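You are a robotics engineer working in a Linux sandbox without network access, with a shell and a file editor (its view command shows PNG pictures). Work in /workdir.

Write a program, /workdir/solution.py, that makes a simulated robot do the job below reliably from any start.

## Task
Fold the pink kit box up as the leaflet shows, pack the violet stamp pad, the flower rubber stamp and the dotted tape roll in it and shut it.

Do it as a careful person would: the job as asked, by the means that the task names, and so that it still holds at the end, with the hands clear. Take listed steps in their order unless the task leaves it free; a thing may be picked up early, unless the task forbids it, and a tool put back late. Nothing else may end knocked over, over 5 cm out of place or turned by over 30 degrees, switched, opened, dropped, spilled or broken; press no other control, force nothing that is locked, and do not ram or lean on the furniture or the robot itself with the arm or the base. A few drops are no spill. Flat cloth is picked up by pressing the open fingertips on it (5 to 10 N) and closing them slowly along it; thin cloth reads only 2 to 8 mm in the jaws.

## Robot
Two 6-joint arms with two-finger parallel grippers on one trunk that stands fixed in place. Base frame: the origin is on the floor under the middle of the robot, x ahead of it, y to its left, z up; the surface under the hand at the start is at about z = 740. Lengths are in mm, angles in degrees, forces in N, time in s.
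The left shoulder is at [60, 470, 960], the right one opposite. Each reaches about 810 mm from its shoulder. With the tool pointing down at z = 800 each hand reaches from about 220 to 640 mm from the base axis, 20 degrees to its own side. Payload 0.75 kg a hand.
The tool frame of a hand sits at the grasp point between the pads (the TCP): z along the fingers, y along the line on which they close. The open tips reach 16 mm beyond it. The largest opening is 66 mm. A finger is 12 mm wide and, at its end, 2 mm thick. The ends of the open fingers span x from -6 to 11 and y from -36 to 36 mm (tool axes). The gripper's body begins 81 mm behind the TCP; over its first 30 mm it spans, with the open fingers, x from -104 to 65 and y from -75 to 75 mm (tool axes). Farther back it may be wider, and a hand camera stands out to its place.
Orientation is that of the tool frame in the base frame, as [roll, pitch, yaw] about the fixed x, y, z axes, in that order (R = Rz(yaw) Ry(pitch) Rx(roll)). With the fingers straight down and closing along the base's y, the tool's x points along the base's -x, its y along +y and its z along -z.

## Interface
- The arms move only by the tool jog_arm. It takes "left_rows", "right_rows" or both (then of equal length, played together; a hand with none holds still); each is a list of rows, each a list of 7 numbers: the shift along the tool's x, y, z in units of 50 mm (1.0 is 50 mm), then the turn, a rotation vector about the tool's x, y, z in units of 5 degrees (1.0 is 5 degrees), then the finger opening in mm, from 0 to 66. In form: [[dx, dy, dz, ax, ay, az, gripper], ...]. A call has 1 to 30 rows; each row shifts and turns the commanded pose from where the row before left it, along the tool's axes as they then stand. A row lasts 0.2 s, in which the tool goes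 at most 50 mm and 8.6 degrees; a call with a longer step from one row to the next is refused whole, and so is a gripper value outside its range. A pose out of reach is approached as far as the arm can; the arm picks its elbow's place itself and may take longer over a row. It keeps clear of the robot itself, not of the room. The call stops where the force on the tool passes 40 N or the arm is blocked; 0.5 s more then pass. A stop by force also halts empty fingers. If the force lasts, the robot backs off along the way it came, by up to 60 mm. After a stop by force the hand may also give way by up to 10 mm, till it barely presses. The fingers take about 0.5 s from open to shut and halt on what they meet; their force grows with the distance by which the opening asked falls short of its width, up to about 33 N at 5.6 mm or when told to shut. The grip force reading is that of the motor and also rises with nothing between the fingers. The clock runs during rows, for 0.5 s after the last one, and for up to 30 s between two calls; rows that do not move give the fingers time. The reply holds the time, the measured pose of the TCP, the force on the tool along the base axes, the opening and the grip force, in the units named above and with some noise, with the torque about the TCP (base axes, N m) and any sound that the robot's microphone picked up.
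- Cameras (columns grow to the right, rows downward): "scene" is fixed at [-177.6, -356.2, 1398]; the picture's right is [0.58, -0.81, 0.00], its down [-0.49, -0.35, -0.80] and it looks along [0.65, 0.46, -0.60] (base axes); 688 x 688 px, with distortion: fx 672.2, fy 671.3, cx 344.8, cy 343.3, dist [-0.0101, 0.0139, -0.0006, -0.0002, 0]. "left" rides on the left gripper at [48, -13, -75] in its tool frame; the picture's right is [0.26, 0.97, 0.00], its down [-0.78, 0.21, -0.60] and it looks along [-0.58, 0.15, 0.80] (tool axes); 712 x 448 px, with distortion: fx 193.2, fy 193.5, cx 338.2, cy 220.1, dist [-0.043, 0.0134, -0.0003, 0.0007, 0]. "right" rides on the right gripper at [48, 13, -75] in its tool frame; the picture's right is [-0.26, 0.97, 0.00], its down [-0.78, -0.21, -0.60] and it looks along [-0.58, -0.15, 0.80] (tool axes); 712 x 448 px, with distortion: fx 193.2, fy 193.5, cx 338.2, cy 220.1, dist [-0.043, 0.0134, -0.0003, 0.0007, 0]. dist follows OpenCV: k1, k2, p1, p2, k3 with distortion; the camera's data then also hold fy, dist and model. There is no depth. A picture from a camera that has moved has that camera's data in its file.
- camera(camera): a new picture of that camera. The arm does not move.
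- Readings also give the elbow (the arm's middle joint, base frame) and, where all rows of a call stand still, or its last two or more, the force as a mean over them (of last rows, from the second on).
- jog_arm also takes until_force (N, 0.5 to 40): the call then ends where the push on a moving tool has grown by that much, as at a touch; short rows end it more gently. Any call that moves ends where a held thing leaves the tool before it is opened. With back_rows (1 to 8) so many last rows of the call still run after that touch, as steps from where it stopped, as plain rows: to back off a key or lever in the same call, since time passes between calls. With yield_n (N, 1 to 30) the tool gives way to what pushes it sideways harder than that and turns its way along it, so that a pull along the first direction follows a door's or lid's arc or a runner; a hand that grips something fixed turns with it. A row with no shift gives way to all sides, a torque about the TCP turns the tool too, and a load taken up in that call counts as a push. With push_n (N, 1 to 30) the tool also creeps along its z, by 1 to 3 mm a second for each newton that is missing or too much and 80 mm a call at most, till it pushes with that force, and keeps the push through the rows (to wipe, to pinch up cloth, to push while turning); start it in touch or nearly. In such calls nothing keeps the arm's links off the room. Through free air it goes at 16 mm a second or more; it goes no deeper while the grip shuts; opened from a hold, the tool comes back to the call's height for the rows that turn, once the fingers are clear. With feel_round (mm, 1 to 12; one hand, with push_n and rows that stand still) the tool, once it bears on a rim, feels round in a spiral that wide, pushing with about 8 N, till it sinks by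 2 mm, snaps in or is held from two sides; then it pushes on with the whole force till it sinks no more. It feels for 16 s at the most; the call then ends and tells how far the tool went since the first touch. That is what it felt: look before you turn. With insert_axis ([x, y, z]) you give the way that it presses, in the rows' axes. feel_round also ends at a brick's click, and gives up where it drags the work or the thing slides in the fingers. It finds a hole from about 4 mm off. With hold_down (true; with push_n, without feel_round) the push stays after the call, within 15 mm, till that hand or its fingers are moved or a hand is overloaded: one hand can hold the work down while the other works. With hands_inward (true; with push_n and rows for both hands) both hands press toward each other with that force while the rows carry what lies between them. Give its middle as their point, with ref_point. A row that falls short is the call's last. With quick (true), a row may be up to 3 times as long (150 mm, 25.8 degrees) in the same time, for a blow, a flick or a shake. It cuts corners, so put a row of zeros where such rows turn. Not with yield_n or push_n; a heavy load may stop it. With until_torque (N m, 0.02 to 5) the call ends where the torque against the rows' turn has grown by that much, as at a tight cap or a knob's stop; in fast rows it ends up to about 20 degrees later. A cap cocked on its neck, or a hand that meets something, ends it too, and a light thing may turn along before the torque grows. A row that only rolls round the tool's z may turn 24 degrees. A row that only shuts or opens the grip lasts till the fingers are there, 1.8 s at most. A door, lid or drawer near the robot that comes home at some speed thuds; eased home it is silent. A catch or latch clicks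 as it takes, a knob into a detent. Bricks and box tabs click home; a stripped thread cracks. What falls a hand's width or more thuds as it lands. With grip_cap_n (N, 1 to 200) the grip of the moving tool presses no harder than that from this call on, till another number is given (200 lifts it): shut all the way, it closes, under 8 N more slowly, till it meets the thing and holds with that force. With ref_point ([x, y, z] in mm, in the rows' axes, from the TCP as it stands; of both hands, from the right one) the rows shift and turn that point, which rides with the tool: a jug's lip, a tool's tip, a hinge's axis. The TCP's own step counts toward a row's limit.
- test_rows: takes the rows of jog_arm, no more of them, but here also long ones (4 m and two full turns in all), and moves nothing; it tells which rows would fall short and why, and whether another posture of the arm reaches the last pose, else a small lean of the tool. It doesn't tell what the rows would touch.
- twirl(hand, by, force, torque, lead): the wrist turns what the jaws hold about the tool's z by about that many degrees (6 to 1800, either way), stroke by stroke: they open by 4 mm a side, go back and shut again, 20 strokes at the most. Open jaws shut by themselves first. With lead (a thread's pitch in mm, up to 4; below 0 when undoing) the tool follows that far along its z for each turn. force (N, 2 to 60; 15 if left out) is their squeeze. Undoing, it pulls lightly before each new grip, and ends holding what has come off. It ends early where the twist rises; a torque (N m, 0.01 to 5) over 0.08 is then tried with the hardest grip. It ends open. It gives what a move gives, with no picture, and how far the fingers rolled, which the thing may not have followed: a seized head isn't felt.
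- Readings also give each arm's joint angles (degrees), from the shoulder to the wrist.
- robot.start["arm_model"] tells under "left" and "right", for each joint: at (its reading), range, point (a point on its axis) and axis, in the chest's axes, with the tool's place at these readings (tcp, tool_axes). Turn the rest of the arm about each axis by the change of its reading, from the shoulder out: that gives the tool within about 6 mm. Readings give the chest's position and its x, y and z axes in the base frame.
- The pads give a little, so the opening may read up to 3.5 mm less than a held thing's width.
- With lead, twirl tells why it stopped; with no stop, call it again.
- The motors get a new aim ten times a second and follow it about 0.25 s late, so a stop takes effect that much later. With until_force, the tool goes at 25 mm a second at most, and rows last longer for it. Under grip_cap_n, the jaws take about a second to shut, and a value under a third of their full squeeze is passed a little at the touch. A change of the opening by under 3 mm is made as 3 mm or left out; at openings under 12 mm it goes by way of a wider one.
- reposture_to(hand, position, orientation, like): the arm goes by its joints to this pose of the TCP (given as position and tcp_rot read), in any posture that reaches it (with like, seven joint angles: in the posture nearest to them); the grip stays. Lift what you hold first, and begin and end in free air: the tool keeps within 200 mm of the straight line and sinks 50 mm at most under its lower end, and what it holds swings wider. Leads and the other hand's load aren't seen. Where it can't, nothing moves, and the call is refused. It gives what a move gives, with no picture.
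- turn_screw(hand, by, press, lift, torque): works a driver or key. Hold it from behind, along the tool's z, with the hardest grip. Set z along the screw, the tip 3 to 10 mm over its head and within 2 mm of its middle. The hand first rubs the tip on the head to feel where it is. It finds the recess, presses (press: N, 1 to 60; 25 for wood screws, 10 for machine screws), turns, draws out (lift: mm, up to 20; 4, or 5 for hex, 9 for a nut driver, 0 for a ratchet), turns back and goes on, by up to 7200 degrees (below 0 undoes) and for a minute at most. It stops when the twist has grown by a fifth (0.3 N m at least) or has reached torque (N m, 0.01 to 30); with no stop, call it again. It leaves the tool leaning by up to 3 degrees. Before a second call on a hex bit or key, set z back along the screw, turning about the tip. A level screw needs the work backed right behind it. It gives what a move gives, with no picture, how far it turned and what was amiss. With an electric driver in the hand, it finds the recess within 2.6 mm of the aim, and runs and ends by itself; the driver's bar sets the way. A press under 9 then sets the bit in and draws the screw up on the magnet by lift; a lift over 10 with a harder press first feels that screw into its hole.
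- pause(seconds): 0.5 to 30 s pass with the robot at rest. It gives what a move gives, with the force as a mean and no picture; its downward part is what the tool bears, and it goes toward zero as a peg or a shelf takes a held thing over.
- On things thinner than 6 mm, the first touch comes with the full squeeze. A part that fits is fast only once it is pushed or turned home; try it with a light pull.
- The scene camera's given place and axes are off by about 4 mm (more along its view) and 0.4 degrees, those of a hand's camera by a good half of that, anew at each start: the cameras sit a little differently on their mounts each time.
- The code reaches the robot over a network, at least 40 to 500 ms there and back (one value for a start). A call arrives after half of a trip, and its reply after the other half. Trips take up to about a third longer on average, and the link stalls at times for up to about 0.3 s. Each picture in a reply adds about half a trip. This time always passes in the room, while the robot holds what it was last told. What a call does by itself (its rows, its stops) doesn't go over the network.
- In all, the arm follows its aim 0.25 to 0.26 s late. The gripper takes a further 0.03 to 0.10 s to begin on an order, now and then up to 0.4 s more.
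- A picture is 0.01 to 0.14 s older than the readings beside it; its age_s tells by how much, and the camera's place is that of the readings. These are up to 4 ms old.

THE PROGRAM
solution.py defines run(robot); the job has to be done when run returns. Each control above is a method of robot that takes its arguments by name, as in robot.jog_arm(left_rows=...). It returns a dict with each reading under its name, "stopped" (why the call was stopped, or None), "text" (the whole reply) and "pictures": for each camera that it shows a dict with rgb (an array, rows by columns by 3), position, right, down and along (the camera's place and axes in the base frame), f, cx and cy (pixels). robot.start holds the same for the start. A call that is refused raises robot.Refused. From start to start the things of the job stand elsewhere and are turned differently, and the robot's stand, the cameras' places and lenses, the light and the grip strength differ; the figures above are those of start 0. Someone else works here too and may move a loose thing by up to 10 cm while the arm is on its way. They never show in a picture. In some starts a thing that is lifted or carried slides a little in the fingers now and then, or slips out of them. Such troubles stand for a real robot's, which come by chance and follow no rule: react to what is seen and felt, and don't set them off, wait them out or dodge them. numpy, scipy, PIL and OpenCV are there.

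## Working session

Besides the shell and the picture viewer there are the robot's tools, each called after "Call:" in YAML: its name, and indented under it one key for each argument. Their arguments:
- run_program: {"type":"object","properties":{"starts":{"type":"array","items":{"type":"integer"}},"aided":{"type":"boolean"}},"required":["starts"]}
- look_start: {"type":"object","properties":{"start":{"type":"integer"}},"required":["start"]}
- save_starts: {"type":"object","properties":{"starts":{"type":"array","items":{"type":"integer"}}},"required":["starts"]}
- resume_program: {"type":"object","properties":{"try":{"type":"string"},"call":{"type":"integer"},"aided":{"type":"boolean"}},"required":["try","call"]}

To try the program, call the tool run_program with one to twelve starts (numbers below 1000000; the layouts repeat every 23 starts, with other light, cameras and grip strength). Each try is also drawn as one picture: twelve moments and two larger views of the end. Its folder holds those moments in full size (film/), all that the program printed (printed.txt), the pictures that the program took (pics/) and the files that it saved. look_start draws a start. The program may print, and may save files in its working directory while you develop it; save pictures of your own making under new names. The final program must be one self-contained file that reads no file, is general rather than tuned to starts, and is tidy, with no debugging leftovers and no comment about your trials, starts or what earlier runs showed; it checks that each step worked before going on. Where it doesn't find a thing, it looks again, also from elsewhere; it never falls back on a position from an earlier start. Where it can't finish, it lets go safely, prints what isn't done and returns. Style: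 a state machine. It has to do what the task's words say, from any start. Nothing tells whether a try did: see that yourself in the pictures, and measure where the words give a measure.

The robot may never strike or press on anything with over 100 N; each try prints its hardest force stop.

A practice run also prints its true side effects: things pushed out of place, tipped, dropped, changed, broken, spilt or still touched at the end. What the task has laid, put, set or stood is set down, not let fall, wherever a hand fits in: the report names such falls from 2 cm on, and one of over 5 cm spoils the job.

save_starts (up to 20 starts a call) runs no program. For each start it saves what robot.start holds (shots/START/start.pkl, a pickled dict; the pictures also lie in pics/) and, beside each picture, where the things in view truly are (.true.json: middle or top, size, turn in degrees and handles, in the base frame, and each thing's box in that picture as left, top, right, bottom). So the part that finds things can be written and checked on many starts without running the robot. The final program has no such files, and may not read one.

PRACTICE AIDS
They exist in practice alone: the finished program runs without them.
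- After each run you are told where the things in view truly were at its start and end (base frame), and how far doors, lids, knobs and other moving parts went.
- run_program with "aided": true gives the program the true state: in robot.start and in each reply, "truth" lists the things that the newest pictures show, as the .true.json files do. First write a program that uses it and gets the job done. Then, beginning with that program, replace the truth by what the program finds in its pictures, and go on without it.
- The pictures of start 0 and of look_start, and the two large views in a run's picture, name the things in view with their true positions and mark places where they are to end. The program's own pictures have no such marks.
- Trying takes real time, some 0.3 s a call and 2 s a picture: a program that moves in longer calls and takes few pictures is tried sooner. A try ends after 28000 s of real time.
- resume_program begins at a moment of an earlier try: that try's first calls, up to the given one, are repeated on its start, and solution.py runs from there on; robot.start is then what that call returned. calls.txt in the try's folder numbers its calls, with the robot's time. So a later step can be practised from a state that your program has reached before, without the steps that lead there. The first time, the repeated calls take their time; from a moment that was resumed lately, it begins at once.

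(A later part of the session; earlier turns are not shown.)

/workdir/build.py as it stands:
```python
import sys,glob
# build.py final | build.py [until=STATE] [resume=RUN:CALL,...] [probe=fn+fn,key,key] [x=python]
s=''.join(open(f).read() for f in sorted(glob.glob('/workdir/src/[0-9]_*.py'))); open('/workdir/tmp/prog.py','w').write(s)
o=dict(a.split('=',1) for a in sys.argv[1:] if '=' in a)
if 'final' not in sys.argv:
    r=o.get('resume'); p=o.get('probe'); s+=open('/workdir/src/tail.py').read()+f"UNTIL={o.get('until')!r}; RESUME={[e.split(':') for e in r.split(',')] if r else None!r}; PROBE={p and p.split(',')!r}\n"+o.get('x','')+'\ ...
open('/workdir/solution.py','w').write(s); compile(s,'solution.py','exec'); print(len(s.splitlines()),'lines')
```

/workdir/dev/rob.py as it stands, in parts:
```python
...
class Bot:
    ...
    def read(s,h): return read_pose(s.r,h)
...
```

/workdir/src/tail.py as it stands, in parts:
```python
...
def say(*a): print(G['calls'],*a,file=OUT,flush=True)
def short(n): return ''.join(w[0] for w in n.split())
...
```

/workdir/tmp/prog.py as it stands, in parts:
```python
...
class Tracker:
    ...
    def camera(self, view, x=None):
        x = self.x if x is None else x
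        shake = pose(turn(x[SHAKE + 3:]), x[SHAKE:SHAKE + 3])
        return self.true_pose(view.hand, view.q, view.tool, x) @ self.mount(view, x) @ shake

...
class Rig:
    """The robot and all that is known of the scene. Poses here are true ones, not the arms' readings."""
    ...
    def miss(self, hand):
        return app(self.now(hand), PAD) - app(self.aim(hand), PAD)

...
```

```bash
cd /workdir && cat src/4_fold.py
```

```text
# ---------------------------------------------------------------- folding

def across(F, lean, tilt, side):
    """Tool axes that close across a crease, leant out over the flat panel and tilted along the crease."""
    return F[:3, :3] @ Ry(rad(lean)) @ Rx(-rad(tilt)) @ fingers_down([side, 0])


def has_card(rig, hand):
    return 1.2 < rig.opening(hand) < 4.8


# changes from one try at prying to the next: less inset, shift along the crease, and the grip's force
PRY_WAYS = (0, 0, 9), (0, 6, 9), (3, -6, 10), (0, 0, 10), (3, 6, 11), (5, -6, 9)


def pry(rig, hand, attempt, name, inset, along, side, top=24):
    """Bends a flat panel off the table far enough for a fingertip to get under its edge: one fingertip
    presses just inside the crease, the other takes the edge gently, and the hand rocks inward."""
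    less, shift, cap = PRY_WAYS[attempt % len(PRY_WAYS)]
    inset, along = inset - less * (inset > 10), along + shift
    depth, press = DEPTH[name], 24
    opening = depth + inset + 4
    level = deg(2 * HALF / opening) + .2

    def rocked(lean, height, shut=True):
        a = rad(max(-lean, 0))
        span = inset * np.cos(a) + np.sqrt(depth ** 2 - (inset * np.sin(a)) ** 2) if shut else opening
        return across(F, lean, 0, side), app(F, [-inset, along, HALF + height]), PAD - [0, side * span / 2, 0]

    def rock(leans, forces, **options):
        rig.follow(hand, [(at(*rocked(a, height)), depth - 8, DOWN * f) for a, f in zip(leans, forces)], **options)

    def has_edge():
        return rig.reading[hand + '_gripper_force'] > 3.5 and rig.opening(hand) > depth - 3
    F = rig.tracker.crease(name)
    travel(rig, hand, at(*rocked(level, 14, False)), opening)
    rig.see(hand, 5)
    F = rig.tracker.crease(name)
    rig.go(hand, at(*rocked(level, 7, False)), free=True)
    rig.settle(hand)
    height, lean = touch(rig, hand, *rocked(level, 0, False), press), 0
    rock([level] * 7 + list(np.linspace(level, -.5, 16)), [press] * 23, grip_cap_n=cap)
    for leans in np.array_split(np.arange(-1.5, -top - .1, -1.4), 3):
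        if has_edge():
            rock(leans, [press] * len(leans))
            lean = leans[-1]
    if has_edge():
        rig.wait(6)
        rig.tracker.expect(name, 14, 4)
    rock(lean * np.linspace(1, .5, 5), press * np.array([.8, .6, .4, .3, .2]))
    rig.follow(hand, [(up(rig.aim(hand), z), opening, ZERO) for z in (1, 3, 6, 9, 14, 25, 36, 40)],
               grip_cap_n=FULL_GRIP)


def sweep(rig, hand, name, along, lean, tilt, side, top, spots):
    """One fingertip gets under the panel's edge and carries it over to the top angle, where it takes its set."""
    depth = DEPTH[name]

    def finger(x, z):
        R = across(F, lean, tilt, side)
        return at(R, app(F, [x, along, z]), lowest_tip(R, 66, side))

    def behind(angle, out=0):
        overlap = np.interp(angle, [min(first, 49), 50, 90], [np.clip(depth * np.sin(rad(first)) - 3, 1, 11), 11, 14])
        u, t = radial(angle)
        x, _, z = depth * u - HALF * t - overlap * radial(max(angle, 84.3 - lean))[0]
        return finger(x + out, z)
    F, first = rig.tracker.crease(name), rig.angle(name)
    hold(rig, OTHER[hand], spots, [(behind(a), 66) for a in np.linspace(first, top, 5)],
         panel_poses(rig.tracker.box(), {**rig.tracker.angles(), name: top}))
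    x, _, z = depth * radial(first)[0]
    travel(rig, hand, finger(x + 13, z + 18), 66)
    rig.see(hand)
    F, first = rig.tracker.crease(name), max(rig.angle(name), 8)
    x, _, z = depth * radial(first)[0]
    rig.go(hand, finger(x + 13, max(z, 16)), finger(x + 13, max(z - 13, 3)), step=8, free=True)
    path = [(behind(first, out), 66, ZERO) for out in (9, 5, 2, 0)]
    for angle in [*np.arange(first + 3, top - 2, 4.), top]:
        u, t = radial(angle)
        push = 4 * t * min((angle - first + 10) / 35, 1) - 5 * u * np.clip((75 - angle) / 30, 0, 1)
        path.append((behind(angle), 66, F[:3, :3] @ push))
    rig.follow(hand, path)
    rig.tracker.expect(name, KEEPS * top, 6)
    rig.wait(30)
    rig.follow(hand, [(behind(a), 66, ZERO) for a in np.arange(top - 5, KEEPS * top - 25, -8.)])
    rig.go(hand, up(rig.aim(hand), 60), step=20)
    park(rig, hand)
    unhold(rig, OTHER[hand])
    park(rig, OTHER[hand])


def twist_ear(rig, hand, name, side, top, spots):
    """Takes an ear of a standing side wall between the pads and turns it inward."""
    wall = PANELS[name][0]

    def grasp(angle, wall_angle=86):
        F = crease(panel_poses(rig.tracker.box(), {wall: wall_angle}), name)
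        u, t = radial(angle)
        return at(fingers_down(F[:3, :3] @ t * side), app(F, 39 * u + [0, np.sign(F[2, 1]) * 126, 0]), PAD)
    hold(rig, OTHER[hand], spots, [(grasp(a), 3) for a in np.linspace(0, top, 7)])
    travel(rig, hand, up(grasp(rig.angle(name), rig.angle(wall)), 30), 24)
    rig.see(hand)
    first, leaning = rig.angle(name), rig.angle(wall)
    rig.go(hand, grasp(first, leaning), step=8, free=True)
    rig.jaws(hand, 0)
    if not has_card(rig, hand):
        raise Trouble(f'the fingers missed the {name}')
    rig.follow(hand, [(grasp(a, np.interp(a, [first, first + 30], [leaning, 86])), 0, ZERO)
                      for a in np.linspace(first, top, 27)[1:]])
    rig.tracker.expect(name, KEEPS * top - 3, 6)
    if not has_card(rig, hand):
        raise Trouble(f'the {name} slipped from the fingers')
    rig.wait(30)
    rig.follow(hand, [(grasp(a), 0, ZERO) for a in np.arange(top - 6, KEEPS * top - 3, -7.)])
    rig.jaws(hand, 20, rows=2)
    rig.go(hand, up(rig.aim(hand), 40))
    park(rig, hand)
    unhold(rig, OTHER[hand])
    park(rig, OTHER[hand])


def clasp(rig, hand, path):
    """Holds the left side wall upright between the pads and presses the box on the table by it."""
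    def grasp(y, tilt, side, out=0, height=0):
        F = rig.tracker.crease('left side')
        way = F[:3, 1] @ rig.tracker.box()[:3, 1]
        return at(across(F, 0, tilt * way, side), app(F, [out, y * way, 12 + height]), PAD)
    avoid = swept(rig, OTHER[hand], path)
    option = choose(product((20, 30), (-40, -30, -20, 20, 30, 40), (1, -1)),
                    lambda *o: rate(rig, hand, [(grasp(*o), 3, None), (grasp(*o, 0, 60), 30, None)], avoid),
                    lambda y, tilt, side: y / 200, 'hold the side wall')
    travel(rig, hand, grasp(*option, 5, 55), 34)
    rig.see(hand)
    rig.go(hand, grasp(*option, 5), step=10, free=True)
    rig.go(hand, grasp(*option, 1), grasp(*option), grasp(*option), grip=0, grip_cap_n=FULL_GRIP)
    if not has_card(rig, hand):
        raise Trouble('the fingers missed the side wall')
    rig.holder = hand
    rig.go(hand, rig.aim(hand), push=DOWN * 18)


# The roll of the front: rows since the line before; angles of the front wall, wall top and inner wall; how far
# along the inner wall the fingertip is; the hand's lean and opening; the push across and along the inner wall.
ROLL = np.array([
    (0, 0, 12, 0, 39.3, 42, 0, 1, -4),
    (5, 17, 27, 9, 34.5, 42, 0, 1.6, -2),
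    (3, 38, 25, 8, 34.5, 39, 0, 2, 0),
    (7, 82, 20, 5, 6.5, 26, 0, 3, 0),       # close to the crease, so that it is the wall top that gives
    (3, 90, 27, 5, 8.5, 23, 0, 4, 2),
    (6, 90, 55, 11, 17.5, 20, 0, 6, 4),
    (3, 90, 64, 13, 21, 19, 0, 6, 3),
    (4, 72, 40, 10, 19, 22, 0, 2, 0),       # easing off lets the ears spring back
    (4, 78, 40, 10, 34.5, 22, 46, 2, 0),
    (3, 89, 50, 12, 34.5, 20, 48, 3, 0),
    (4, 89, 68, 12, 34.5, 18, 48, 4, 0),
    (16, 89, 90, 15, 34.5, 15, 44, 4, -1),
    (7, 90, 90, 42, 34.5, 10, 35, 5, -1)])


def roll_path(F, side=-1):
    """The inner finger raises the front wall and curls the wall top and the inner wall over the ears,
    and the outer one backs the front wall."""
    path, rows = [], np.cumsum(ROLL[:, 0])
    for row in np.arange(rows[-1] + 1):
        front, top, inner, reach, lean, opening, *push = [np.interp(row, rows, column) for column in ROLL.T[1:]]
        total = front + top + inner
        u, t = radial(total)
        p = WALL * radial(front)[0] + 6.6 * radial(front + top)[0] + 47.5 * u - HALF * t
        p -= (47.5 - reach) * radial(max(total, 114 - lean))[0]
        tip = PAD - [0, side * (opening / 2 + np.interp(total, [165, 190], [2.5, 0])), 0]
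        push = (push[0] * t + push[1] * u) * [total < 195, 1, 1]
        path.append((at(across(F, lean, 0, side), app(F, p), tip), opening, F[:3, :3] @ push))
    return path


def roll_front(rig, hand):
    path = roll_path(rig.tracker.crease('front wall'))
    clasp(rig, OTHER[hand], path[::6])
    out = pose(p=rig.tracker.crease('front wall')[:3, 0] * 12)
    travel(rig, hand, up(out @ path[0][0], 30), 0)
    rig.see(hand)
    path = roll_path(rig.tracker.crease('front wall'))
    rig.go(hand, out @ path[0][0], step=8, free=True)
    rig.follow(hand, path, grip_cap_n=18)


def lock_front(rig, hand, side=-1):
    """Pinches the inner wall against the front wall, then presses on the wall top till the tabs click."""
    F = rig.tracker.crease('front wall')
    R = across(F, 0, 0, side)

    def pinch(opening, height, grip, force=0):
        return at(R, app(F, [HALF, 0, height]), PAD + [0, side * opening / 2, 0]), grip, DOWN * force
    rig.follow(hand, [pinch(w, z, w) for w, z in ((34, 19), (33, 15), (31, 12), (28, 8), (25, 7))])
    for _ in range(3):
        opening = rig.opening(hand)
        rig.follow(hand, [pinch(opening + (10 - opening) * t, 7 + 6 * t, 0)
                          for t in np.clip(np.arange(-2, 13) / 10, 0, 1)], grip_cap_n=FULL_GRIP)
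        rig.follow(hand, [pinch(10, z, 0, f) for z, f in ((12, 0), (11, 0), (10, 2), (9, 4), (9, 6), (9, 8), (9, 8))])
        if rig.opening(hand) < 10.5:
            break
    if not 6 < rig.opening(hand) < 12:
        raise Trouble('the inner wall is not down')
    for name, angle in ('front wall', 90), ('wall top', 87), ('inner wall', 92):
        rig.tracker.expect(name, angle, 1)
    rig.follow(hand, [pinch(10, 9, grip) for grip in (0, 26, 26)])
    rig.go(hand, up(rig.aim(hand), 58))
    for along in 0, 45, -45:
        if rig.clicks < 2:
            place = app(F, [-3.5, along, WALL + 3])
            rig.go(hand, *[at(R, place + [0, 0, 12], PAD)] * 2, grip=0, free=True)
            touch(rig, hand, R, place, PAD, 20)
            unhold(rig, hand)
    park(rig, hand)
    rig.go(OTHER[hand], rig.aim(OTHER[hand]))
    rig.jaws(OTHER[hand], 30, rows=2)
    rig.go(OTHER[hand], up(rig.aim(OTHER[hand]), 55))
    park(rig, OTHER[hand])


def on_lid(F, back, lid):
    """The row for a fingertip that bears on the outside of the lid, near its far edge, at these angles."""
    u, t = radial(back + lid)
    lean = np.interp(back + lid, [10, 45, 120, 180], [38, 50, 40, 35])
    overlap = np.interp(back + lid, [5, 15, 50, 110], [10, 22, 22, 28])
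    R = F[:3, :3] @ Ry(rad(lean)) @ fingers_down([0, 1])
    p = WALL * radial(back)[0] + LID * u - HALF * t - overlap * radial(max(back + lid, 108 - lean))[0]
    corner = max((-6, 11), key=lambda x: x * (F[:3, :3] @ t) @ R[:, 0])
    return at(R, app(F, p), [corner, 0, TIP]), 20, F[:3, :3] @ t * np.interp(back + lid, [20, 90, 180], [.5, 1.5, 2])


def lid_path(F, *stops):
    """The path that takes back wall and lid through the given pairs of angles."""
    stops = np.array(stops, float)
    lengths = np.r_[0, np.cumsum(np.abs(np.diff(stops, axis=0)).sum(1))]
    return [on_lid(F, np.interp(s, lengths, stops[:, 0]), np.interp(s, lengths, stops[:, 1]))
            for s in np.linspace(0, lengths[-1], int(lengths[-1] / 4) + 2)]


def get_behind_lid(rig, hand):
    """Brings the fingertip to the start of a lid path and gives the angles at which that begins."""
    F, first = rig.tracker.crease('back wall'), (rig.angle('back wall'), rig.angle('lid'))
    start = pose(p=F[:3, 0] * 30) @ on_lid(F, *first)[0]
    travel(rig, hand, up(start, 30), 20)
    rig.go(hand, start, free=True)
    return first


def push_lid(rig, hand, *stops):
    """Follows a lid path a few degrees at a time, and gives up if the lid is blocked."""
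    path = lid_path(rig.tracker.crease('back wall'), *stops)
    for first in range(0, len(path), 5):
        rig.follow(hand, path[first:first + 5])
        if rig.miss(hand)[2] > 7 and sum(stops[-1]) > 120:
            raise Trouble('the lid is blocked')


def lift_lid(rig, hand):
    """Takes the near wing lightly and lifts the lid by it, so that it stays off the table."""
    def grasp(angle, out=0):
        box, (u, t) = rig.tracker.box(), radial(angle)
        place = app(rig.tracker.crease('back wall'), 124 * u + (24 + out) * t) - 87 * box[:3, 0]
        return at(box[:3, :3] @ Rx(-rad(15)) @ fingers_down([1, 0]), place, PAD - [0, 0, 6])
    first = max(rig.angle('back wall'), 0)
    travel(rig, hand, grasp(first, 45), 24)
    rig.see(hand, 3)
    rig.go(hand, grasp(first), step=8, free=True)
    rig.jaws(hand, 0, rows=6, cap=9)
    if not has_card(rig, hand):
        raise Trouble('the fingers missed the wing')
    rig.follow(hand, [(grasp(a), 0, ZERO) for a in np.arange(first + 3, 51, 3.)])
    rig.tracker.expect('back wall', 16, 6)
    rig.wait(10)
    rig.follow(hand, [(grasp(a), 0, ZERO) for a in np.arange(46, 20, -4.)])
    rig.jaws(hand, 24, rows=2)
    rig.go(hand, grasp(22, 45), step=12)


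def steady(rig, hand):
    """Presses on the wall top with the hand leant outward, out of the lid's way."""
    def contact(height=0):
        F = rig.tracker.crease('front wall')
        R = across(F, 34, 0, -1)
        return R, app(F, [-4, 0, WALL + HALF + height]), PAD
    travel(rig, hand, at(*contact(20)), 0)
    rig.see(hand, 3)
    rig.go(hand, at(*contact(8)), free=True)
    rig.settle(hand)
    rig.holder = hand
    if abs(touch(rig, hand, *contact(), 10)) > 6:
        raise Trouble('the fingertips missed the wall top')


def tuck(rig, hand):
    """The fingertips bend the flap inward and go down with it while the other hand lowers it into the box."""
    other, F = OTHER[hand], rig.tracker.crease('back wall')
    R = across(rig.tracker.crease('front wall'), 45, 0, -1)

    def finger(out, height):
        return at(R, app(F, [-out, 0, WALL + height]), PAD)
    rig.go(hand, rig.aim(hand))
    rig.go(hand, finger(148, 14), finger(156, 38), step=8)
    push_lid(rig, other, (90, 54), (90, 64))
    rig.go(hand, finger(140, 36), finger(124, 29), step=4)
    tracks = {hand: [], other: []}
    for lid in np.arange(65, 78):
        T, grip, push = on_lid(F, 90, lid)
        out, height = np.interp(lid, (64, 70.5, 77), (124, 126, 131)), np.interp(lid, (64, 70.5, 77), (29, 15, 10))
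        tracks[other].append((rig.joints(other, T), grip, push))
        tracks[hand].append((rig.joints(hand, finger(out, height)), 0, ZERO))
    rig.play(tracks)
    rig.go(hand, finger(142, 16), finger(175, 45), step=8)
```

```bash
cd /workdir && cat src/5_move.py src/6_job.py
```

```text
# ---------------------------------------------------------------- moving the items

CARRY_GRIP = 14


def search_region(rig):
    return (distance_to(~rig.table.top) > 8) & (PLAN[..., 0] < 700) & (PLAN[..., 1] < 380)


def sight_item(rig, item, view, reach):
    """Looks for the item within so many mm of where it was, and tells whether it is there."""
    region = search_region(rig)
    if item.place is not None:
        region = region & (norm(PLAN - item.place[:2], axis=-1) < reach)
    share, place, size = item.find(view, rig.tracker.camera(view), rig.table, region)
    if share > .3:
        item.place, item.size = place, size
    return share > .3


def find_items(rig, items):
    """Looks over the table, from one place after another, until each of the items has been seen."""
    spots = [item.place[:2] for item in items if item.place is not None][:1]
    spots += [(470, -220), (340, -220), (560, -200), rig.tracker.box()[:2, 3], (320, 60), (520, 60), (420, 250)]
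    for x, y in spots:
        view = look_down(rig, 'right' if y < 100 else 'left', np.array([x, y, TABLE]), [0, 1, 0], 300)
        items = [item for item in items if not sight_item(rig, item, view, 2000)]
        if not items:
            return
    raise Trouble(f'the {items[0].name} is not to be found')


def to_neighbours(rig, item):
    """A plan of the distance to the other items."""
    return distance_to(on_plan([other.footprint() for other in rig.items
                                if other is not item and other.place is not None]))


def plan_carry(rig, item, goal, yaws, height):
    """The hand, grasp and path that take the item to the goal (a place) at one of the yaws."""
    poses, room, (length, width, _) = rig.tracker.poses(), to_neighbours(rig, item), item.size
    turns = range(0, 360, 30 if item.is_round and length == width else 90 if length == width else 180)
    opening = min(width + 18, 66)

    def carry(hand, twist, tilt, yaw):
        start = item.pose() @ pose(Rz(rad(twist)))
        R = Ry(rad(tilt)) @ fingers_down([0, 1])
        tip = lowest_tip(R, opening)
        grasp = at(R, [(R @ (tip - [2.5, 0, TIP - 7]))[0], 0, 3 + floor_under(rig, item.place)], tip)
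        end = flat_pose(goal[0], goal[1], yaw, TABLE + floor_under(rig, goal) - floor_under(rig, item.place))
        return [T @ grasp for T in (start, up(start, height), up(end, height), end)]

    def rating(hand, *option):
        pick, lifted, over, put = carry(hand, *option)
        tips = [app(T, [(x, y * (w / 2 + 6), 0) for x in (-7, 12) for y in (-1, 1)])
                for T, w in ((pick, opening), (put, width + 10))]
        mark = min(plan_value(room, np.concatenate(tips)[:, :2]).min() / 10 - .4, 1.06)
        swung = deg(norm(turn_of(pick[:3, :3].T @ put[:3, :3])))
        way = [between(lifted, over, t) for t in (0, .25, .5, .75, 1)]
        path = [(T, opening, poses) for T in (pick, *way)] + [(put, width + 10, poses)]
        return min(mark, rate(rig, hand, path, fingers_clear=True)) if swung < 130 else -9
    hand, *option = choose(product(HANDS, turns, (0, -15, 15, -30, 30), yaws), rating,
                           lambda hand, twist, tilt, yaw: abs(tilt) / 100 + .15 * (hand == 'left'),
                           'carry the ' + item.name)
    return hand, opening, carry(hand, *option)


def floor_under(rig, place):
    return 2 * HALF * bool(plan_value(np.float32(on_plan(outlines(rig.tracker.poses()))), [place[:2]])[0] > .5)


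def move_item(rig, item, goal, yaws, height):
    """Picks the item up, carries it the given height over the table and sets it down at the goal."""
    hand, opening, (pick, lifted, over, put) = plan_carry(rig, item, goal, yaws, height)
    for _ in range(4):
        looked_with, place = hand, item.place
        travel(rig, hand, pick @ pose(p=[-25, 0, -70]), 66)
        if not sight_item(rig, item, rig.snap(hand), 130):
            raise Trouble(f'the {item.name} is not where it was')
        hand, opening, (pick, lifted, over, put) = plan_carry(rig, item, goal, yaws, height)
        if hand == looked_with and norm(item.place[:2] - place[:2]) < 20:
            break
    else:
        raise Trouble(f'the {item.name} is not seen clearly')
    if deg(norm(turn_of(rig.aim(hand)[:3, :3].T @ pick[:3, :3]))) > 40:
        travel(rig, hand, up(pick, 60), 66)
    rig.go(hand, up(pick, item.size[2] + 8), grip=opening, free=True)
    rig.go(hand, pick, step=6)
    if rig.miss(hand)[2] > 6:
        raise Trouble(f'a finger came down on the {item.name}')
    rig.jaws(hand, 0, rows=7, cap=CARRY_GRIP)

    def check_grip():
        if not -7 < rig.opening(hand) - item.size[1] < 4:
            raise Trouble(f'the {item.name} is not in the fingers')
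    check_grip()
    rig.go(hand, lifted, step=10)
    check_grip()
    rig.go(hand, over, step=18, free=True)
    item.place = np.array([*goal[:2], yaw_of(put @ inv(pick) @ item.pose())])
    check_grip()
    rig.go(hand, up(put, 14), step=10)
    rig.settle(hand, 1)
    rig.go(hand, up(put, -1.5), step=4)
    rig.jaws(hand, item.size[1] + 11)
    rig.go(hand, up(put, 10), up(put, 60))
    return hand


def is_packed(rig, item):
    """Whether the item lies in the box, clear of where the lid's wings and flap and the other items go."""
    corners = app(inv(rig.tracker.box()), item.footprint())
    x, y = corners[:, 0], corners[:, 1]
    return abs(x.mean() - item.slot[0]) < 7 and np.abs(x).max() < 84 and -54 < y.min() and y.max() < 62


# ---------------------------------------------------------------- moving the blank

MIDDLE = np.array([0, 58., 0])      # of the flat blank
SIDES_Y, FRONT_Y, LID_Y = 110, -70, -85      # where the base lies for the work on each part
DRAG_SPOTS = [('lid', 0, 150), ('inner wall', 0, -150), ('base', 0, 0), ('lid', 0, 220), ('front wall', 0, -95),
              *[(panel, x * way, y) for way in (-1, 1)
                for panel, x, y in (('lid', 70, 150), ('lid', 70, 220), ('front wall', 70, -95))],
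              ('right side', 118, 0), ('left side', -118, 0)]


def station(rig, y):
    """The box's pose for work: square to the robot, as near as the table's edge allows."""
    return flat_pose(np.clip(rig.table.edge + 100, 385, 425), y, 0, TABLE + HALF)


def slid(A, B, t):
    """The pose part of the way from A to B, turning about the blank's middle."""
    return at(between(A, B, t)[:3, :3], app(A, MIDDLE) * (1 - t) + app(B, MIDDLE) * t, MIDDLE)


def trail(rig, poses):
    """The cells of the plan that the card passes over on its way through the poses."""
    shapes = outlines(panel_poses(np.eye(4), rig.tracker.angles()))
    way = [slid(A, B, t) for A, B in zip(poses, poses[1:]) for t in np.linspace(0, 1, 5)]
    return on_plan([app(T, points) for T in way for points in shapes])


def route(rig, goal):
    """The poses by which the box goes to the goal; a long turn is made in stages, where there is room."""
    box = rig.tracker.box()
    yaw = yaw_of(box)
    if abs(yaw) < 48:
        return [box, goal]
    others = rig.table.taken | ~rig.table.top & (PLAN[..., 0] > rig.table.edge + 100)
    others = distance_to(others & (to_neighbours(rig, None) > 25)) < 12

    def staged(x, y, whole):
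        yaws = np.linspace(whole, 0, int(abs(whole) / 40) + 2)[:-1]
        return [box, *[at(Rz(rad(a)), [x, y, box[2, 3]], MIDDLE) for a in yaws], goal]
    options = product(np.arange(rig.table.edge + 70, 470, 25), range(-60, 181, 40), (yaw, yaw - 360 * np.sign(yaw)))
    way = staged(*min(options, key=lambda o: (trail(rig, staged(*o)) & others).sum() + abs(o[2]) / 10
                      + abs(o[0] - 400) / 4 + norm(app(box, MIDDLE)[:2] - o[:2]) / 10))
    return way if norm(way[1][:3, 3] - box[:3, 3]) > 30 else [box] + way[2:]


def clear_the_way(rig, poses):
    """Sets aside the items that the card or the hands would meet from here until the front wall is up."""
    front = station(rig, FRONT_Y)
    busy = trail(rig, poses + [station(rig, SIDES_Y)][:int(rig.angle('left side') < 45)])
    if rig.angle('front wall') < 45:
        lane = [(-95, 100), (-95, -190), (-30, -200), (-30, -330), (30, -330), (30, -200), (95, -190), (95, 100)]
        busy |= on_plan([app(front, np.c_[lane, np.zeros(8)])])
    room = distance_to(busy)
    for _ in range(6):
        due = [item for item in rig.items if plan_value(room, item.footprint()[:, :2]).min() < 14]
        if not due:
            return
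        item = due[0]
        blocked = (rig.table.taken & (to_neighbours(rig, None) > 25)) | ~rig.table.top
        spare = np.min([room - 18, to_neighbours(rig, item) - 28, distance_to(blocked) - 16], 0) - item.radius()
        score = np.minimum(spare, 8) * 25 - norm(PLAN - [front[0, 3] + 130, -310], axis=-1)
        score -= 5 * np.maximum(norm(PLAN - shoulder('right')[:2], axis=-1) - 580, 0)
        goal = PLAN[np.unravel_index(score.argmax(), score.shape)]
        rig.table.taken &= distance_to(on_plan([item.footprint()])) > 25
        move_item(rig, item, goal, range(0, 360, 45), 45 if rig.angle('left side') < 10 else 70)
        find_items(rig, [item])
    raise Trouble('there is no room for the items')


def drag(rig, goal):
    """Slides the box to the goal with a fingertip of each hand pressed on it."""
    box, tip, force = rig.tracker.box(), np.array([11, 0, TIP]), 8
    spots = [(x, y, HALF) for panel, x, y in DRAG_SPOTS if all(abs(rig.angle(n)) < 6 for n in lineage(panel))]

    def fingertip(hand, place):
        tilt = np.clip((norm((place - shoulder(hand))[:2]) - 480) / 5.5, 8, 42)
        return pointing(bearing(hand, place), tilt), place, tip

    def rating(*pair):
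        ends = np.array([app(T, pair) for T in (box, slid(box, goal, .5), goal)])
        marks = [rate(rig, hand, [(at(*fingertip(hand, p)), 8, None) for p in ends[:, i]])
                 for i, hand in enumerate(HANDS)]
        return min(*marks, (ends[:, 0, 1] - ends[:, 1, 1]).min() / 60 - 2, (ends[..., 0].min() - rig.table.edge) / 30)
    pair = choose(product(spots, spots), rating,
                  lambda a, b: (spots.index(a) + spots.index(b)) / 100, 'slide the box')
    for hand, spot in zip(HANDS, pair):
        travel(rig, hand, up(at(*fingertip(hand, app(rig.tracker.box(), spot))), 30), 8)
        rig.see(hand, 2)
        touch(rig, hand, *fingertip(hand, app(rig.tracker.box(), spot)), force)
    box = rig.tracker.box()
    tracks, rows = {}, int(norm(app(goal, pair) - app(box, pair), axis=1).max() / 8) + 3
    for hand in HANDS:
        spot = app(inv(box) @ rig.aim(hand), tip)
        way = [app(slid(box, goal, t), spot) for t in np.linspace(0, 1, rows)]
        tracks[hand] = [(rig.joints(hand, at(*fingertip(hand, b))), 8, force * (DOWN + .35 * unit(b - a)))
                        for a, b in zip(way, way[1:])]
    rig.play(tracks)
    rig.tracker.place(goal)
    rig.tracker.loosen(6)
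    for hand in HANDS:
        unhold(rig, hand)


def bring_to(rig, y, slack):
    """Brings the box to its station, unless it is within the slack (along y) of it."""
    goal = station(rig, y)
    for attempt in range(12):
        box = rig.tracker.box()
        off = goal[:3, 3] - box[:3, 3]
        if abs(off[0]) < 9 + slack / 3 and abs(off[1]) < slack and abs(yaw_of(box)) < 2.5 + slack / 10:
            return
        way = route(rig, goal)
        if not attempt and rig.angle('front wall') < 45:
            find_items(rig, rig.items)
            clear_the_way(rig, way)
        if len(way) == 2:           # the card slips a little under the fingertips, so go past the goal
            way[1] = flat_pose(*(goal[:2, 3] + .13 * off[:2]), -.1 * yaw_of(box), box[2, 3])
        drag(rig, way[1])
        park(rig, 'right')
        inspect(rig, 'left', (0, 58), 1, 330)
    raise Trouble('the box does not come to its place')


# ---------------------------------------------------------------- the states of the job

# For each panel that is pried and swept: where it is seen from, how it is pried (inset, place along the
# crease, side) and swept (place, lean, tilt, side), where the box is held, the angles that it is taken to
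# at first and at most, and its least and wanted set.
FOLDS = {
    'right side': dict(seen=((0, 0), 0), pry=(11, 45, 1), sweep=(45, 5, 10, -1), tops=(139, 146), sets=(77, 81),
                       held=[('base', x, y) for x in (-30, 0) for y in (-50, -25)]),
    'left side': dict(seen=((0, 0), 0), pry=(11, -45, -1), sweep=(-45, 10, 0, -1), tops=(134, 141), sets=(77, 81),
                      held=[('base', x, y) for x in (30, 0) for y in (-50, -25)]),
    'left wing': dict(seen=((0, 195), 0), pry=(18, -215, 1), sweep=(-215, 10, 0, -1), tops=(148, 172),
                      sets=(86.5, 91), held=[('lid', x, y) for x in (0, 30, 60) for y in (140, 165)]),
    'right wing': dict(seen=((0, 195), 0), pry=(18, 218, 1), sweep=(215, 10, 20, 1), tops=(146, 172),
                       sets=(86.5, 91), held=[('lid', x, y) for x in (-40, 0) for y in (140, 165)]),
    'flap': dict(seen=((0, 165), 1), pry=(18, 0, 1), sweep=(-40, 20, 0, 1), tops=(130, 172), sets=(76, 81),
                 held=[('lid', x, y) for x in (-40, 0, 30) for y in (140, 165)]),
}
CALIBRATION = [((340, 110, 940), 50, 0, 0), ((400, 30, 880), 60, 25, 50),
               ((330, 60, 870), 80, 20, -50), ((420, 100, 860), 30, 10, 0)]


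def balance(rig, view):
    """Sets a camera's white balance so that the card has its known colour."""
    card = view.paint(rig.tracker.camera(view), outlines(rig.tracker.poses())) * (view.card > .5)
    colour = np.median(view.rgb[card > 0], axis=0)
    rig.gains[view.hand] = rig.gains[view.hand] * CARD_COLOUR * colour.sum() / colour


def survey(rig):
    """Finds the blank, learns the arms' errors from it, and maps the table."""
    park(rig, *HANDS)
    views = []
    for hand, way in ('left', 1), ('right', -1):
        view = find_box(rig, hand, fingers=True)
        balance(rig, view)
        for (x, y, z), toward, tilt, roll in CALIBRATION:
            middle = np.clip(app(rig.tracker.box(), MIDDLE)[1] - 90, 0, 70)
            travel(rig, hand, pose(pointing(-toward * way, tilt, roll * way), [x, y * way + middle, z]), 66)
            if not rig.tracker.update(rig.snap(hand), fingers=True):
                find_box(rig, hand, fingers=True)
        for x, y in (300, 170), (500, 170), (430, 340):
            views.append(look_down(rig, hand, np.array([x, y * way, TABLE]), [0, 1, 0], 320))
            rig.tracker.update(views[-1])
        park(rig, hand)
    inspect(rig, 'left', (0, 58), 1, 330)
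    rig.table = Table(rig.tracker, views)


def fold_panel(rig, name):
    """Folds a side wall, a wing or the flap until it stays at its angle."""
    way, top = FOLDS[name], None
    (first, most), (least, wanted) = way['tops'], way['sets']
    for attempt in range(10):
        inspect(rig, 'left', *way['seen'], 220, {name: (0, 105)})
        angle = rig.angle(name)
        if angle >= least or top == most and angle > least - 7:
            return
        if angle < (20 if top else 9):
            bring_to(rig, *((SIDES_Y, 30) if 'side' in name else (LID_Y, 35)))
            pry(rig, 'left', attempt, name, *way['pry'])
            top = None
        else:
            top = min(top + (wanted - angle) / KEEPS, most) if top and angle > 45 else first
            sweep(rig, 'left', name, *way['sweep'], top, way['held'])
    raise Trouble(f'the {name} does not stay up')


def fold_ear(rig, name, wanted):
    """Turns an ear inward until it stays at about the wanted angle."""
    hand, side, y, spots = (('left', -1, SIDES_Y, [('front wall', x, -105) for x in (0, -40, 40)]) if 'back' in name
                            else ('right', 1, FRONT_Y, [('back wall', x, 105) for x in (0, -40, 40)]))
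    for _ in range(3):
        inspect(rig, hand, (0, -40 * side), 0, 240, {name: (0, 90), PANELS[name][0]: (60, 96)})
        if rig.angle(name) > wanted - 12:
            return
        bring_to(rig, y, 20)
        twist_ear(rig, hand, name, side, wanted / KEEPS, spots)
    raise Trouble(f'the {name} does not stay in')


def fold_front(rig):
    """Raises the front wall and rolls the wall top and inner wall over the ears until the tabs click."""
    for attempt in range(10):
        inspect(rig, 'right', (0, -50), 1, 240, {'wall top': (0, 30)} if rig.angle('front wall') < 45 else {})
        if rig.angle('front wall') > 80 and rig.clicks:
            return
        bring_to(rig, FRONT_Y, 30)
        if rig.angle('wall top') < 7:
            pry(rig, 'right', attempt, 'wall top', 7, 0, -1, top=35)
            continue
        roll_front(rig, 'right')
        lock_front(rig, 'right')
        for name in 'left side', 'right side', 'left front ear', 'right front ear':
            rig.tracker.expect(name, 89.5, 1)
    raise Trouble('the tabs do not click')


def inspect_lid(rig, hand, lid=(-6, 6)):
    return inspect(rig, hand, (0, 70), 1, 330, {'back wall': (0, 90), 'lid': lid})


def raise_back(rig):
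    """Stands the back wall up, with the lid on it, and holds it there until it has taken its set."""
    inspect_lid(rig, 'left')
    if rig.angle('back wall') > 33:
        return
    bring_to(rig, LID_Y, 35)
    F = rig.tracker.crease('back wall')
    hold(rig, 'right', [('base', x, y) for y in (0, -20) for x in (0, 30, -30)], lid_path(F, (15, 0), (90, 8))[::3],
         panel_poses(rig.tracker.box(), {**rig.tracker.angles(), 'back wall': 90}))
    for _ in range(3):
        if rig.angle('back wall') + .7 * rig.angle('lid') < 9:
            lift_lid(rig, 'left')
            inspect(rig, 'left', (0, 190), 0, 260, {'back wall': (0, 30)})
    if rig.angle('back wall') < 7:
        raise Trouble('the lid does not stay off the table')
    push_lid(rig, 'left', get_behind_lid(rig, 'left'), (90, 8))
    rig.tracker.expect('back wall', 45, 6)
    rig.wait(30)
    push_lid(rig, 'left', (90, 8), (35, 0))
    rig.go('left', pose(p=F[:3, 0] * 35) @ rig.aim('left'))
    park(rig, 'left')
    unhold(rig, 'right')
    park(rig, 'right')
    inspect_lid(rig, 'left')
    if rig.angle('back wall') < 28:
        raise Trouble('the back wall has not come up')


def pack(rig):
    """Puts the items in the box, side by side, and sees that each lies in its place."""
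    for _ in range(8):
        view = inspect(rig, 'right', (0, -10), 0, 250)
        due = [item for item in rig.items if not (sight_item(rig, item, view, 2000) and is_packed(rig, item))]
        if not due:
            return
        inside_box = [item for item in due if item.place is not None and floor_under(rig, item.place)]
        item, box = (inside_box or due)[0], rig.tracker.box()
        find_items(rig, [item])
        if not is_packed(rig, item):
            yaws = (90, 270) if item.size[0] > 50 or item.size[1] < 30 else (0, 180)
            move_item(rig, item, app(box, [*item.slot, 0]), [yaw_of(box) + yaw for yaw in yaws], 68)
    raise Trouble('the items do not lie in their places')


def is_shut(rig):
    inspect(rig, 'right', (0, 40), 1, 330, {'lid': (0, 90), 'back wall': (30, 90)})
    return rig.angle('back wall') + rig.angle('lid') > 165


def shut(rig):
    """Brings the lid over with its wings inside the side walls, tucks the flap in and presses the lid home."""
    if is_shut(rig):
        return
    steady(rig, 'right')
    back, lid = get_behind_lid(rig, 'left')
    push_lid(rig, 'left', (back, lid), (90, min(lid + 4, 52)), (90, 54))
    tuck(rig, 'right')
    push_lid(rig, 'left', (90, 77), (90, 82))
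    push_lid(rig, 'left', (90, 82), (90, 90))
    rig.go('left', rig.aim('left'), push=DOWN * 8)
    for name, angle in ('back wall', 88), ('lid', 89), ('flap', 88), ('left wing', 89), ('right wing', 89):
        rig.tracker.expect(name, angle, 2)
    rig.wait(30)
    rig.wait(20)
    rig.go('left', rig.aim('left'))
    rig.go('left', up(rig.aim('left'), 40), step=2)
    park(rig, 'left')
    if not is_shut(rig):
        raise Trouble('the lid does not stay shut')


def let_go(rig):
    """Takes the load off both hands, frees the fingers and draws the hands back, the one that holds the box last."""
    for hand in sorted(HANDS, key=lambda hand: hand == rig.holder):
        for _ in range(3):
            try:
                T = rig.now(hand)
                if T[2, 3] < above_all(rig, T)[2, 3]:
                    rig.go(hand, T)
                    if rig.opening(hand) > rig.arms[hand].grip + 1:
                        rig.jaws(hand, min(rig.opening(hand) + 20, 66))
                    rig.go(hand, up(T @ pose(p=[0, 0, -20]), 10), step=8)
                park(rig, hand)
                break
            except Trouble:
                continue


# state: what it does, with what; each leads to the next
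STATES = {
    'survey': (survey,),
    'place the blank': (bring_to, SIDES_Y, 12),
    'fold the right side': (fold_panel, 'right side'),
    'fold the left side': (fold_panel, 'left side'),
    'fold the right back ear': (fold_ear, 'right back ear', 88),
    'fold the left back ear': (fold_ear, 'left back ear', 88),
    'fold the right front ear': (fold_ear, 'right front ear', 77),
    'fold the left front ear': (fold_ear, 'left front ear', 88),
    'fold the front': (fold_front,),
    'fold the left wing': (fold_panel, 'left wing'),
    'fold the right wing': (fold_panel, 'right wing'),
    'fold the flap': (fold_panel, 'flap'),
    'raise the back wall': (raise_back,),
    'pack the items': (pack,),
    'shut the lid': (shut,),
}
TRIES = 5


def work(rig, state):
    """Runs the state machine from the given state on."""
    names, troubles = list(STATES) + ['done'], Counter()
    while state != 'done':
        action, *arguments = STATES[state]
        try:
            action(rig, *arguments)
            state = names[names.index(state) + 1]
        except (Trouble, rig.robot.Refused) as trouble:
            print(f'{state}: {trouble}')
            let_go(rig)
            troubles[state] += 1
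            if troubles[state] == TRIES:
                print('Not done:', ', '.join(names[names.index(state):-1]))
                return
    let_go(rig)
    print('The box is folded, packed and shut.')


def run(robot):
    work(Rig(robot), 'survey')
```

```bash
cd /workdir && cat src/tail.py; sed -n 112,165p src/2_vision.py; cat tmp/s.sh tmp/l.py tmp/a.py tmp/p.py tmp/ed.py
```

```text
# ======== DEV ONLY
import pickle, time, traceback, builtins, functools
LOG=[]; OUT=open('dev.txt','w'); G={'calls':0,'truth':{},'depth':0,'t':0}
def say(*a): print(G['calls'],*a,file=OUT,flush=True)
def short(n): return ''.join(w[0] for w in n.split())
def tname(n): return n.replace('pink kit box ','').replace('lid wing','wing').replace('lid flap','flap')
class Spy:
    def __init__(s,robot): s.robot=robot; s.start=robot.start; s.Refused=robot.Refused
    def __getattr__(s,name):
        def call(**kw):
            r=getattr(s.robot,name)(**kw); G['calls']+=1; G['t']=r.get('time',G['t'])
            if name=='camera':
                G['truth']={tname(t['name']):t for t in r.get('truth',[])}
                cv2.imwrite(f'c{G["calls"]:04d}.jpg',r['pictures'][kw['camera']]['rgb'][...,::-1],[1,97,cv2.IMWRITE_JPEG_SAMPLING_FACTOR,cv2.IMWRITE_JPEG_SAMPLING_FACTOR_444])
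            else:
                if r['stopped']: say('STOP',r['stopped'][:70])
                for l in r['text'].splitlines():
                    if l.startswith('heard'): say(l[:60])
                LOG.append(dict(call=G['calls'],r={k:v for k,v in r.items() if k not in('pictures','truth')}))
            return r
        return call
def wrap_fn(owner,name,after):
    f=getattr(owner,name) if owner else globals()[name]
    @functools.wraps(f)
    def g(*a,**k):
        out=f(*a,**k); after(out,*a,**k); return out
    setattr(owner,name,g) if owner else globals().__setitem__(name,g)
def overlay(tr,v,name):
    im=np.uint8(255*np.clip(v.rgb[...,::-1]/255,0,1)**.8)
    for P in outlines(tr.poses()): cv2.polylines(im,[np.int32(project(v.lens,tr.camera(v),P)*16)],True,(255,80,0),1,cv2.LINE_AA,4)
    cv2.imwrite(name,im)
_update=Tracker.update
def update(tr,v,fingers=False):
    e=dict(call=G['calls'],hand=v.hand,lens={k:x for k,x in v.lens.items() if k!='rgb'},r=G['rig'].reading,gains=G['rig'].gains[v.hand],x=tr.x.copy(),P=tr.P.copy(),truth=G['truth'])
    e['r']={k:x for k,x in e['r'].items() if k not in('pictures','truth')}
    ok=_update(tr,v,fingers); LOG.append(e); overlay(tr,v,f'v{G["calls"]:04d}.jpg')
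    if v.fit<.7: say('fit',v.hand,round(v.fit,2))
    return ok
Tracker.update=update
def tru(n): return G['truth'].get(n,{}).get('now')
def after_inspect(v,rig,hand,spot,axis,d,hinges=None):
    b=rig.tracker.box(); t=G['truth'].get('pink kit box')
    say(' insp',[int(x) for x in (*b[:2,3],yaw_of(b))],'' if hinges or not t else (*t['centre'][:2],t['yaw']),*[f'{short(n)} {rig.angle(n):.0f}/{tru(n)}' for n in hinges or {}])
wrap_fn(None,'inspect',after_inspect)
wrap_fn(None,'pry',lambda ok,rig,*a,**k:say(' pry'))
wrap_fn(None,'sweep',lambda _,rig,hand,name,*a:say(' sweep',round(a[4])))
wrap_fn(None,'move_item',lambda h,rig,item,goal,*a:say(' moved',item.name,h,np.round(goal[:2])))
FULL={'stamp pad':'violet stamp pad','rubber stamp':'flower rubber stamp','tape roll':'dotted tape roll'}
def after_find(out,item,view,*a):
    t=G['truth'].get(FULL[item.name]); LOG.append(dict(call=G['calls'],item=item.name,out=out,camera=a[0],lens={k:x for k,x in view.lens.items() if k!='rgb'},gains=G['rig'].gains[view.hand],truth=t))
    if out[0]>.1 and (not t or out[0]<.4 or out[2]!=item.flat_size or norm(out[1][:2]-t['centre'][:2])>14): say(' item?',item.name,round(out[0],2),np.round(out[1]),out[2][2],t and (t['centre'],t['yaw'],t['tilt']))
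wrap_fn(Item,'find',after_find)
_choose=choose
def choose(options,rating,cost,purpose):
    o=_choose(options,rating,cost,purpose); m=rating(*o)
    if m<.3: say(' tight',purpose,np.array(o).tolist(),round(m,2))
    return o
def print(*a,**k):
    if not k and a and ': ' in str(a[0]): say('TROUBLE',*a,'@',[f.name for f in traceback.extract_tb(sys.exc_info()[2])][2:])
    else: builtins.print(*a,**k)
import sys
def probe(rig,tag,cams=('right',)):
    t={}
    for c in cams: rig.robot.camera(camera=c); t.update(G['truth'])
    r=rig.reading
    say(' P',tag,*[f"{short(n)}={e['now']:.0f}" for n,e in sorted(t.items()) if 'now' in e and any(k in n for k in PROBE[1:])],*[f"{h[0]}:F{np.round(r[h+'_ft_force']).astype(int).tolist()}m{np.round(rig.miss(h)).astype(int).tolist()}g{r[h+'_gripper_width']:.0f}" for h in PROBEH])
_follow=Rig.follow
def follow(rig,hand,path,**o):
    if PROBE and any(f.name in PROBE[0].split('+') for f in traceback.extract_stack()[-3:-1]) and len(path)>2:
        for i in range(0,len(path),CHUNK): _follow(rig,hand,path[i:i+CHUNK],**o); probe(rig,i+CHUNK,PROBEC)
    else: _follow(rig,hand,path,**o)
Rig.follow=follow
CHUNK=4; PROBEH=('right',); PROBEC=('scene','right')
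def staged(name,f):
    def g(rig,*a):
        if name==UNTIL: raise KeyboardInterrupt
        robot,rig.robot=rig.robot,None; rig.reading={k:x for k,x in rig.reading.items() if k not in('pictures','truth')}
        pickle.dump(dict(rig.__dict__,state=name,arms={h:x.__dict__ for h,x in rig.arms.items()},tracker=rig.tracker.__dict__,table=rig.table and rig.table.__dict__,items=[(i.place,i.size) for i in rig.items]),open(f'm{G["calls"]}.pkl','wb')); rig.robot=robot
        say('==',name,round(G['t'])); f(rig,*a)
    return g
for _n,(_f,*_a) in STATES.items(): STATES[_n]=(staged(_n,_f),*_a)
def run(robot):
    rig=G['rig']=Rig(Spy(robot)); state='survey'
    if RESUME:
        ds=[(pickle.load(open(f'/workdir/runs/{r}/m{c}.pkl','rb')),int(c)) for r,c in RESUME]
        d,G['calls']=min(ds,key=lambda e:abs(e[0]['reading']['time']-robot.start['time'])); state=d.pop('state'); d.pop('robot')
        for h,x in d.pop('arms').items(): rig.arms[h].__dict__.update(x)
        rig.tracker.__dict__.update(d.pop('tracker')); t=d.pop('table')
        if t: rig.table=Table.__new__(Table); rig.table.__dict__.update(t)
        for i,(p,s) in zip(rig.items,d.pop('items')): i.place,i.size=p,s
        rig.__dict__.update(d); say('resumed')
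    try: work(rig,state)
    except KeyboardInterrupt: staged(UNTIL+' ',lambda r:None)(rig); d=pickle.load(open(f'm{G["calls"]}.pkl','rb')); d['state']=UNTIL; pickle.dump(d,open(f'm{G["calls"]}.pkl','wb'))
    except Exception: say(traceback.format_exc()[-600:]); raise
    finally: pickle.dump(LOG,open('log.pkl','wb'))


def edge_samples():
    """Points along the panels' edges, with their outward normals, panels and edge numbers."""
    rows = []
    for k, name in enumerate(NAMES):
        corners = np.array(PANELS[name][3], float)
        for j, (a, b) in enumerate(zip(corners, np.roll(corners, -1, 0))):
            length = norm(b - a)
            for t in np.linspace(3 / length, 1 - 3 / length, int(length / 5) if length >= 8 else 0):
                rows.append(([*(a + t * (b - a)), 0], unit([b[1] - a[1], a[0] - b[0], 0]), k, 20 * k + j))
    return [np.array(column) for column in zip(*rows)]


EDGE_POINT, EDGE_NORMAL, EDGE_PANEL, EDGE_NUMBER = edge_samples()


def twists(frame, x, states):
    """Small motions of frame(x), in its own axes, per unit of each listed state."""
    back, out = inv(frame(x)), np.zeros((6, SIZE))
    for i in states:
        D = back @ frame(x + 1e-5 * np.eye(SIZE)[i])
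        out[:, i] = np.array([*D[:3, 3], D[2, 1], D[0, 2], D[1, 0]]) / 1e-5
    return out


def edge_rows(frame, points, slopes, motions):
    """How far edges that are fixed in the frame move in the picture as the frame makes these motions."""
    return np.c_[slopes @ frame[:3, :3], np.cross(points - frame[:3, 3], slopes) @ frame[:3, :3]] @ motions


def edge_pixels(view, camera, points, tangents):
    """Pixels of edge points, the edges' normals there, and pixels moved along them per mm."""
    pixels = project(view.lens, camera, points)
    G = np.stack([project(view.lens, camera, points + .01 * e) - pixels for e in np.eye(3)], -1) / .01
    t = np.einsum('nij,nj->ni', G, tangents)
    normals = np.c_[t[:, 1], -t[:, 0]] / (norm(t, axis=1)[:, None] + 1e-12)
    return pixels, normals, np.einsum('ni,nij->nj', normals, G)


class Tracker:
    """A Kalman filter that fits the card's and the fingers' outlines to the pictures."""

    def __init__(self):
        self.x, self.postures = np.zeros(SIZE), {}
        self.x[BOX:BOX + 3] = 400, 100, TABLE + HALF
        arm = [*rad([1.5, 1.5, 1.5, 3, 3, 3]), 2.5, 2.5, 3, *rad([.2] * 3)]
        self.P = np.diag(np.array(arm * 2 + [30, 30, .3, 1e-4, 1e-4, rad(6)] + [1e-4] * 20) ** 2)

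    def box(self, x=None):
        b = (self.x if x is None else x)[BOX:ANGLES]
        return pose(Rz(b[5]) @ Ry(b[4]) @ Rx(b[3]), b[:3])

    def angles(self, x=None):
#!/bin/bash
# compact dev.txt: s.sh RUN [fromcall] [tocall]
awk -v a=${2:-0} -v b=${3:-99999} '$1>=a && $1<=b' /workdir/runs/$1/dev.txt | sed -e 's/ @ \[.*//' -e 's/fold the //' -e 's/  */ /g' -e 's/, /,/g' -e 's/\.0\b//g' | awk '{ if ($2=="==") {printf "\n%s", $0} else { if ($2=="insp") {$1="";$2=""}; printf " |%s", $0} } END {print ""}' | sed 's/|  */| /g' | cut -c1-${W:-420}
import pickle,sys,numpy as np
sys.path.insert(0,'/workdir/tmp')
run,a,b=sys.argv[1],int(sys.argv[2]),int(sys.argv[3])
L=pickle.load(open(f'/workdir/runs/{run}/log.pkl','rb'))
for e in L:
    if a<=e['call']<=b and 'r' in e and 'x' not in e:
        r=e['r']; print(e['call'],round(r['time']),*[f"{h[0]} {np.round(r[h+'_position']).astype(int).tolist()} F{np.round(r[h+'_ft_force']).astype(int).tolist()} g{r[h+'_gripper_width']:.1f}" for h in (sys.argv[4:] or ('left','right')) if h+'_position' in r])
import pickle,sys,numpy as np
run,a,b=sys.argv[1],int(sys.argv[2]),int(sys.argv[3])
L=pickle.load(open(f'/workdir/runs/{run}/log.pkl','rb'))
for e in L:
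    if a<=e['call']<=b and 'x' in e:
        print(e['call'],e['hand'][0],*[f"{''.join(w[0] for w in n.split())}={t['now']:.0f}" for n,t in sorted(e['truth'].items()) if 'now' in t and (not sys.argv[4:] or any(k in n for k in sys.argv[4:]))])
import pickle,sys,numpy as np
run,a,b,h=sys.argv[1],int(sys.argv[2]),int(sys.argv[3]),sys.argv[4]
L=pickle.load(open(f'/workdir/runs/{run}/log.pkl','rb'))
for e in L:
    if a<=e['call']<=b and 'r' in e:
        r=e['r']
        if 'x' in e: t=e['truth']; print('\n',e['call'],'pic',t.get(sys.argv[5],{}).get('now'),t.get('pink kit box',{}).get('centre'),e['x'][24:26].round(),end=': ')
        elif r[h+'_gripper_force']>1 or r[h+'_ft_force'][2]>12: print(f"g{r[h+'_gripper_width']:.1f}/{r[h+'_gripper_force']:.0f} z{r[h+'_position'][2]:.1f}",end=' | ')
def sub(f,a,b,n=1):
    import glob
    p=glob.glob(f'/workdir/src/{f}*')[0]; s=open(p).read(); assert s.count(a)==n,(f,s.count(a),a[:60]); open(p,'w').write(s.replace(a,b))
def cut(f,a,b,new):
    "replaces from a up to (not including) b; b None: to the end"
    import glob
    p=glob.glob(f'/workdir/src/{f}*')[0]; s=open(p).read(); assert s.count(a)==1,(f,s.count(a),a[:60]); i=s.index(a); j=s.index(b,i+1) if b else len(s); open(p,'w').write(s[:i]+new+s[j:])
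```

```bash
cd /workdir && python3 - <<'E'
s=open('src/tail.py').read()
s=s.replace("CHUNK=4; PROBEH","""_play=Rig.play
def play(rig,tracks,*a,**o):
    _play(rig,tracks,*a,**o); st=[f.name for f in traceback.extract_stack()]
    for fns,keys in PLAYP:
        hit=[n for n in st if n in fns.split('+')]
        if hit and not {'travel','park','inspect','touch','settle'}&set(st) and ('push_lid' not in hit or 'shut' in st):
            rig.robot.camera(camera='scene'); t=G['truth']; r=rig.reading; b=t.get('pink kit box')
            say(' Q',hit[-1],*[f"{short(n)}={e['now']:.0f}" for n,e in sorted(t.items()) if 'now' in e and any(k in n for k in keys.split(','))],b and np.round(b['centre'][:2]).astype(int).tolist(),*[f"{h[0]}:F{np.round(r[h+'_ft_force']).astype(int).tolist()}m{np.round(rig.miss(h)).astype(int).tolist()}" for h in tracks]); break
Rig.play=play
PLAYP=[]
CHUNK=4; PROBEH""")
open('src/tail.py','w').write(s)
E
python3 build.py "x=PLAYP=[('tuck+push_lid','lid,flap,wing,back wall'),('roll_front+lock_front','front,top,inner,side')]"
sed -i 's/^awk -v a=\(.*\) \/workdir\/runs\/\$1\/dev.txt |/awk -v a=\1 \/workdir\/runs\/$1\/dev.txt | grep -v " Q " |/' tmp/s.sh; cat tmp/s.sh
```

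```text
1972 lines
#!/bin/bash
# compact dev.txt: s.sh RUN [fromcall] [tocall]
awk -v a=${2:-0} -v b=${3:-99999} '$1>=a && $1<=b' /workdir/runs/$1/dev.txt | grep -v " Q " | sed -e 's/ @ \[.*//' -e 's/fold the //' -e 's/  */ /g' -e 's/, /,/g' -e 's/\.0\b//g' | awk '{ if ($2=="==") {printf "\n%s", $0} else { if ($2=="insp") {$1="";$2=""}; printf " |%s", $0} } END {print ""}' | sed 's/|  */| /g' | cut -c1-${W:-420}
```

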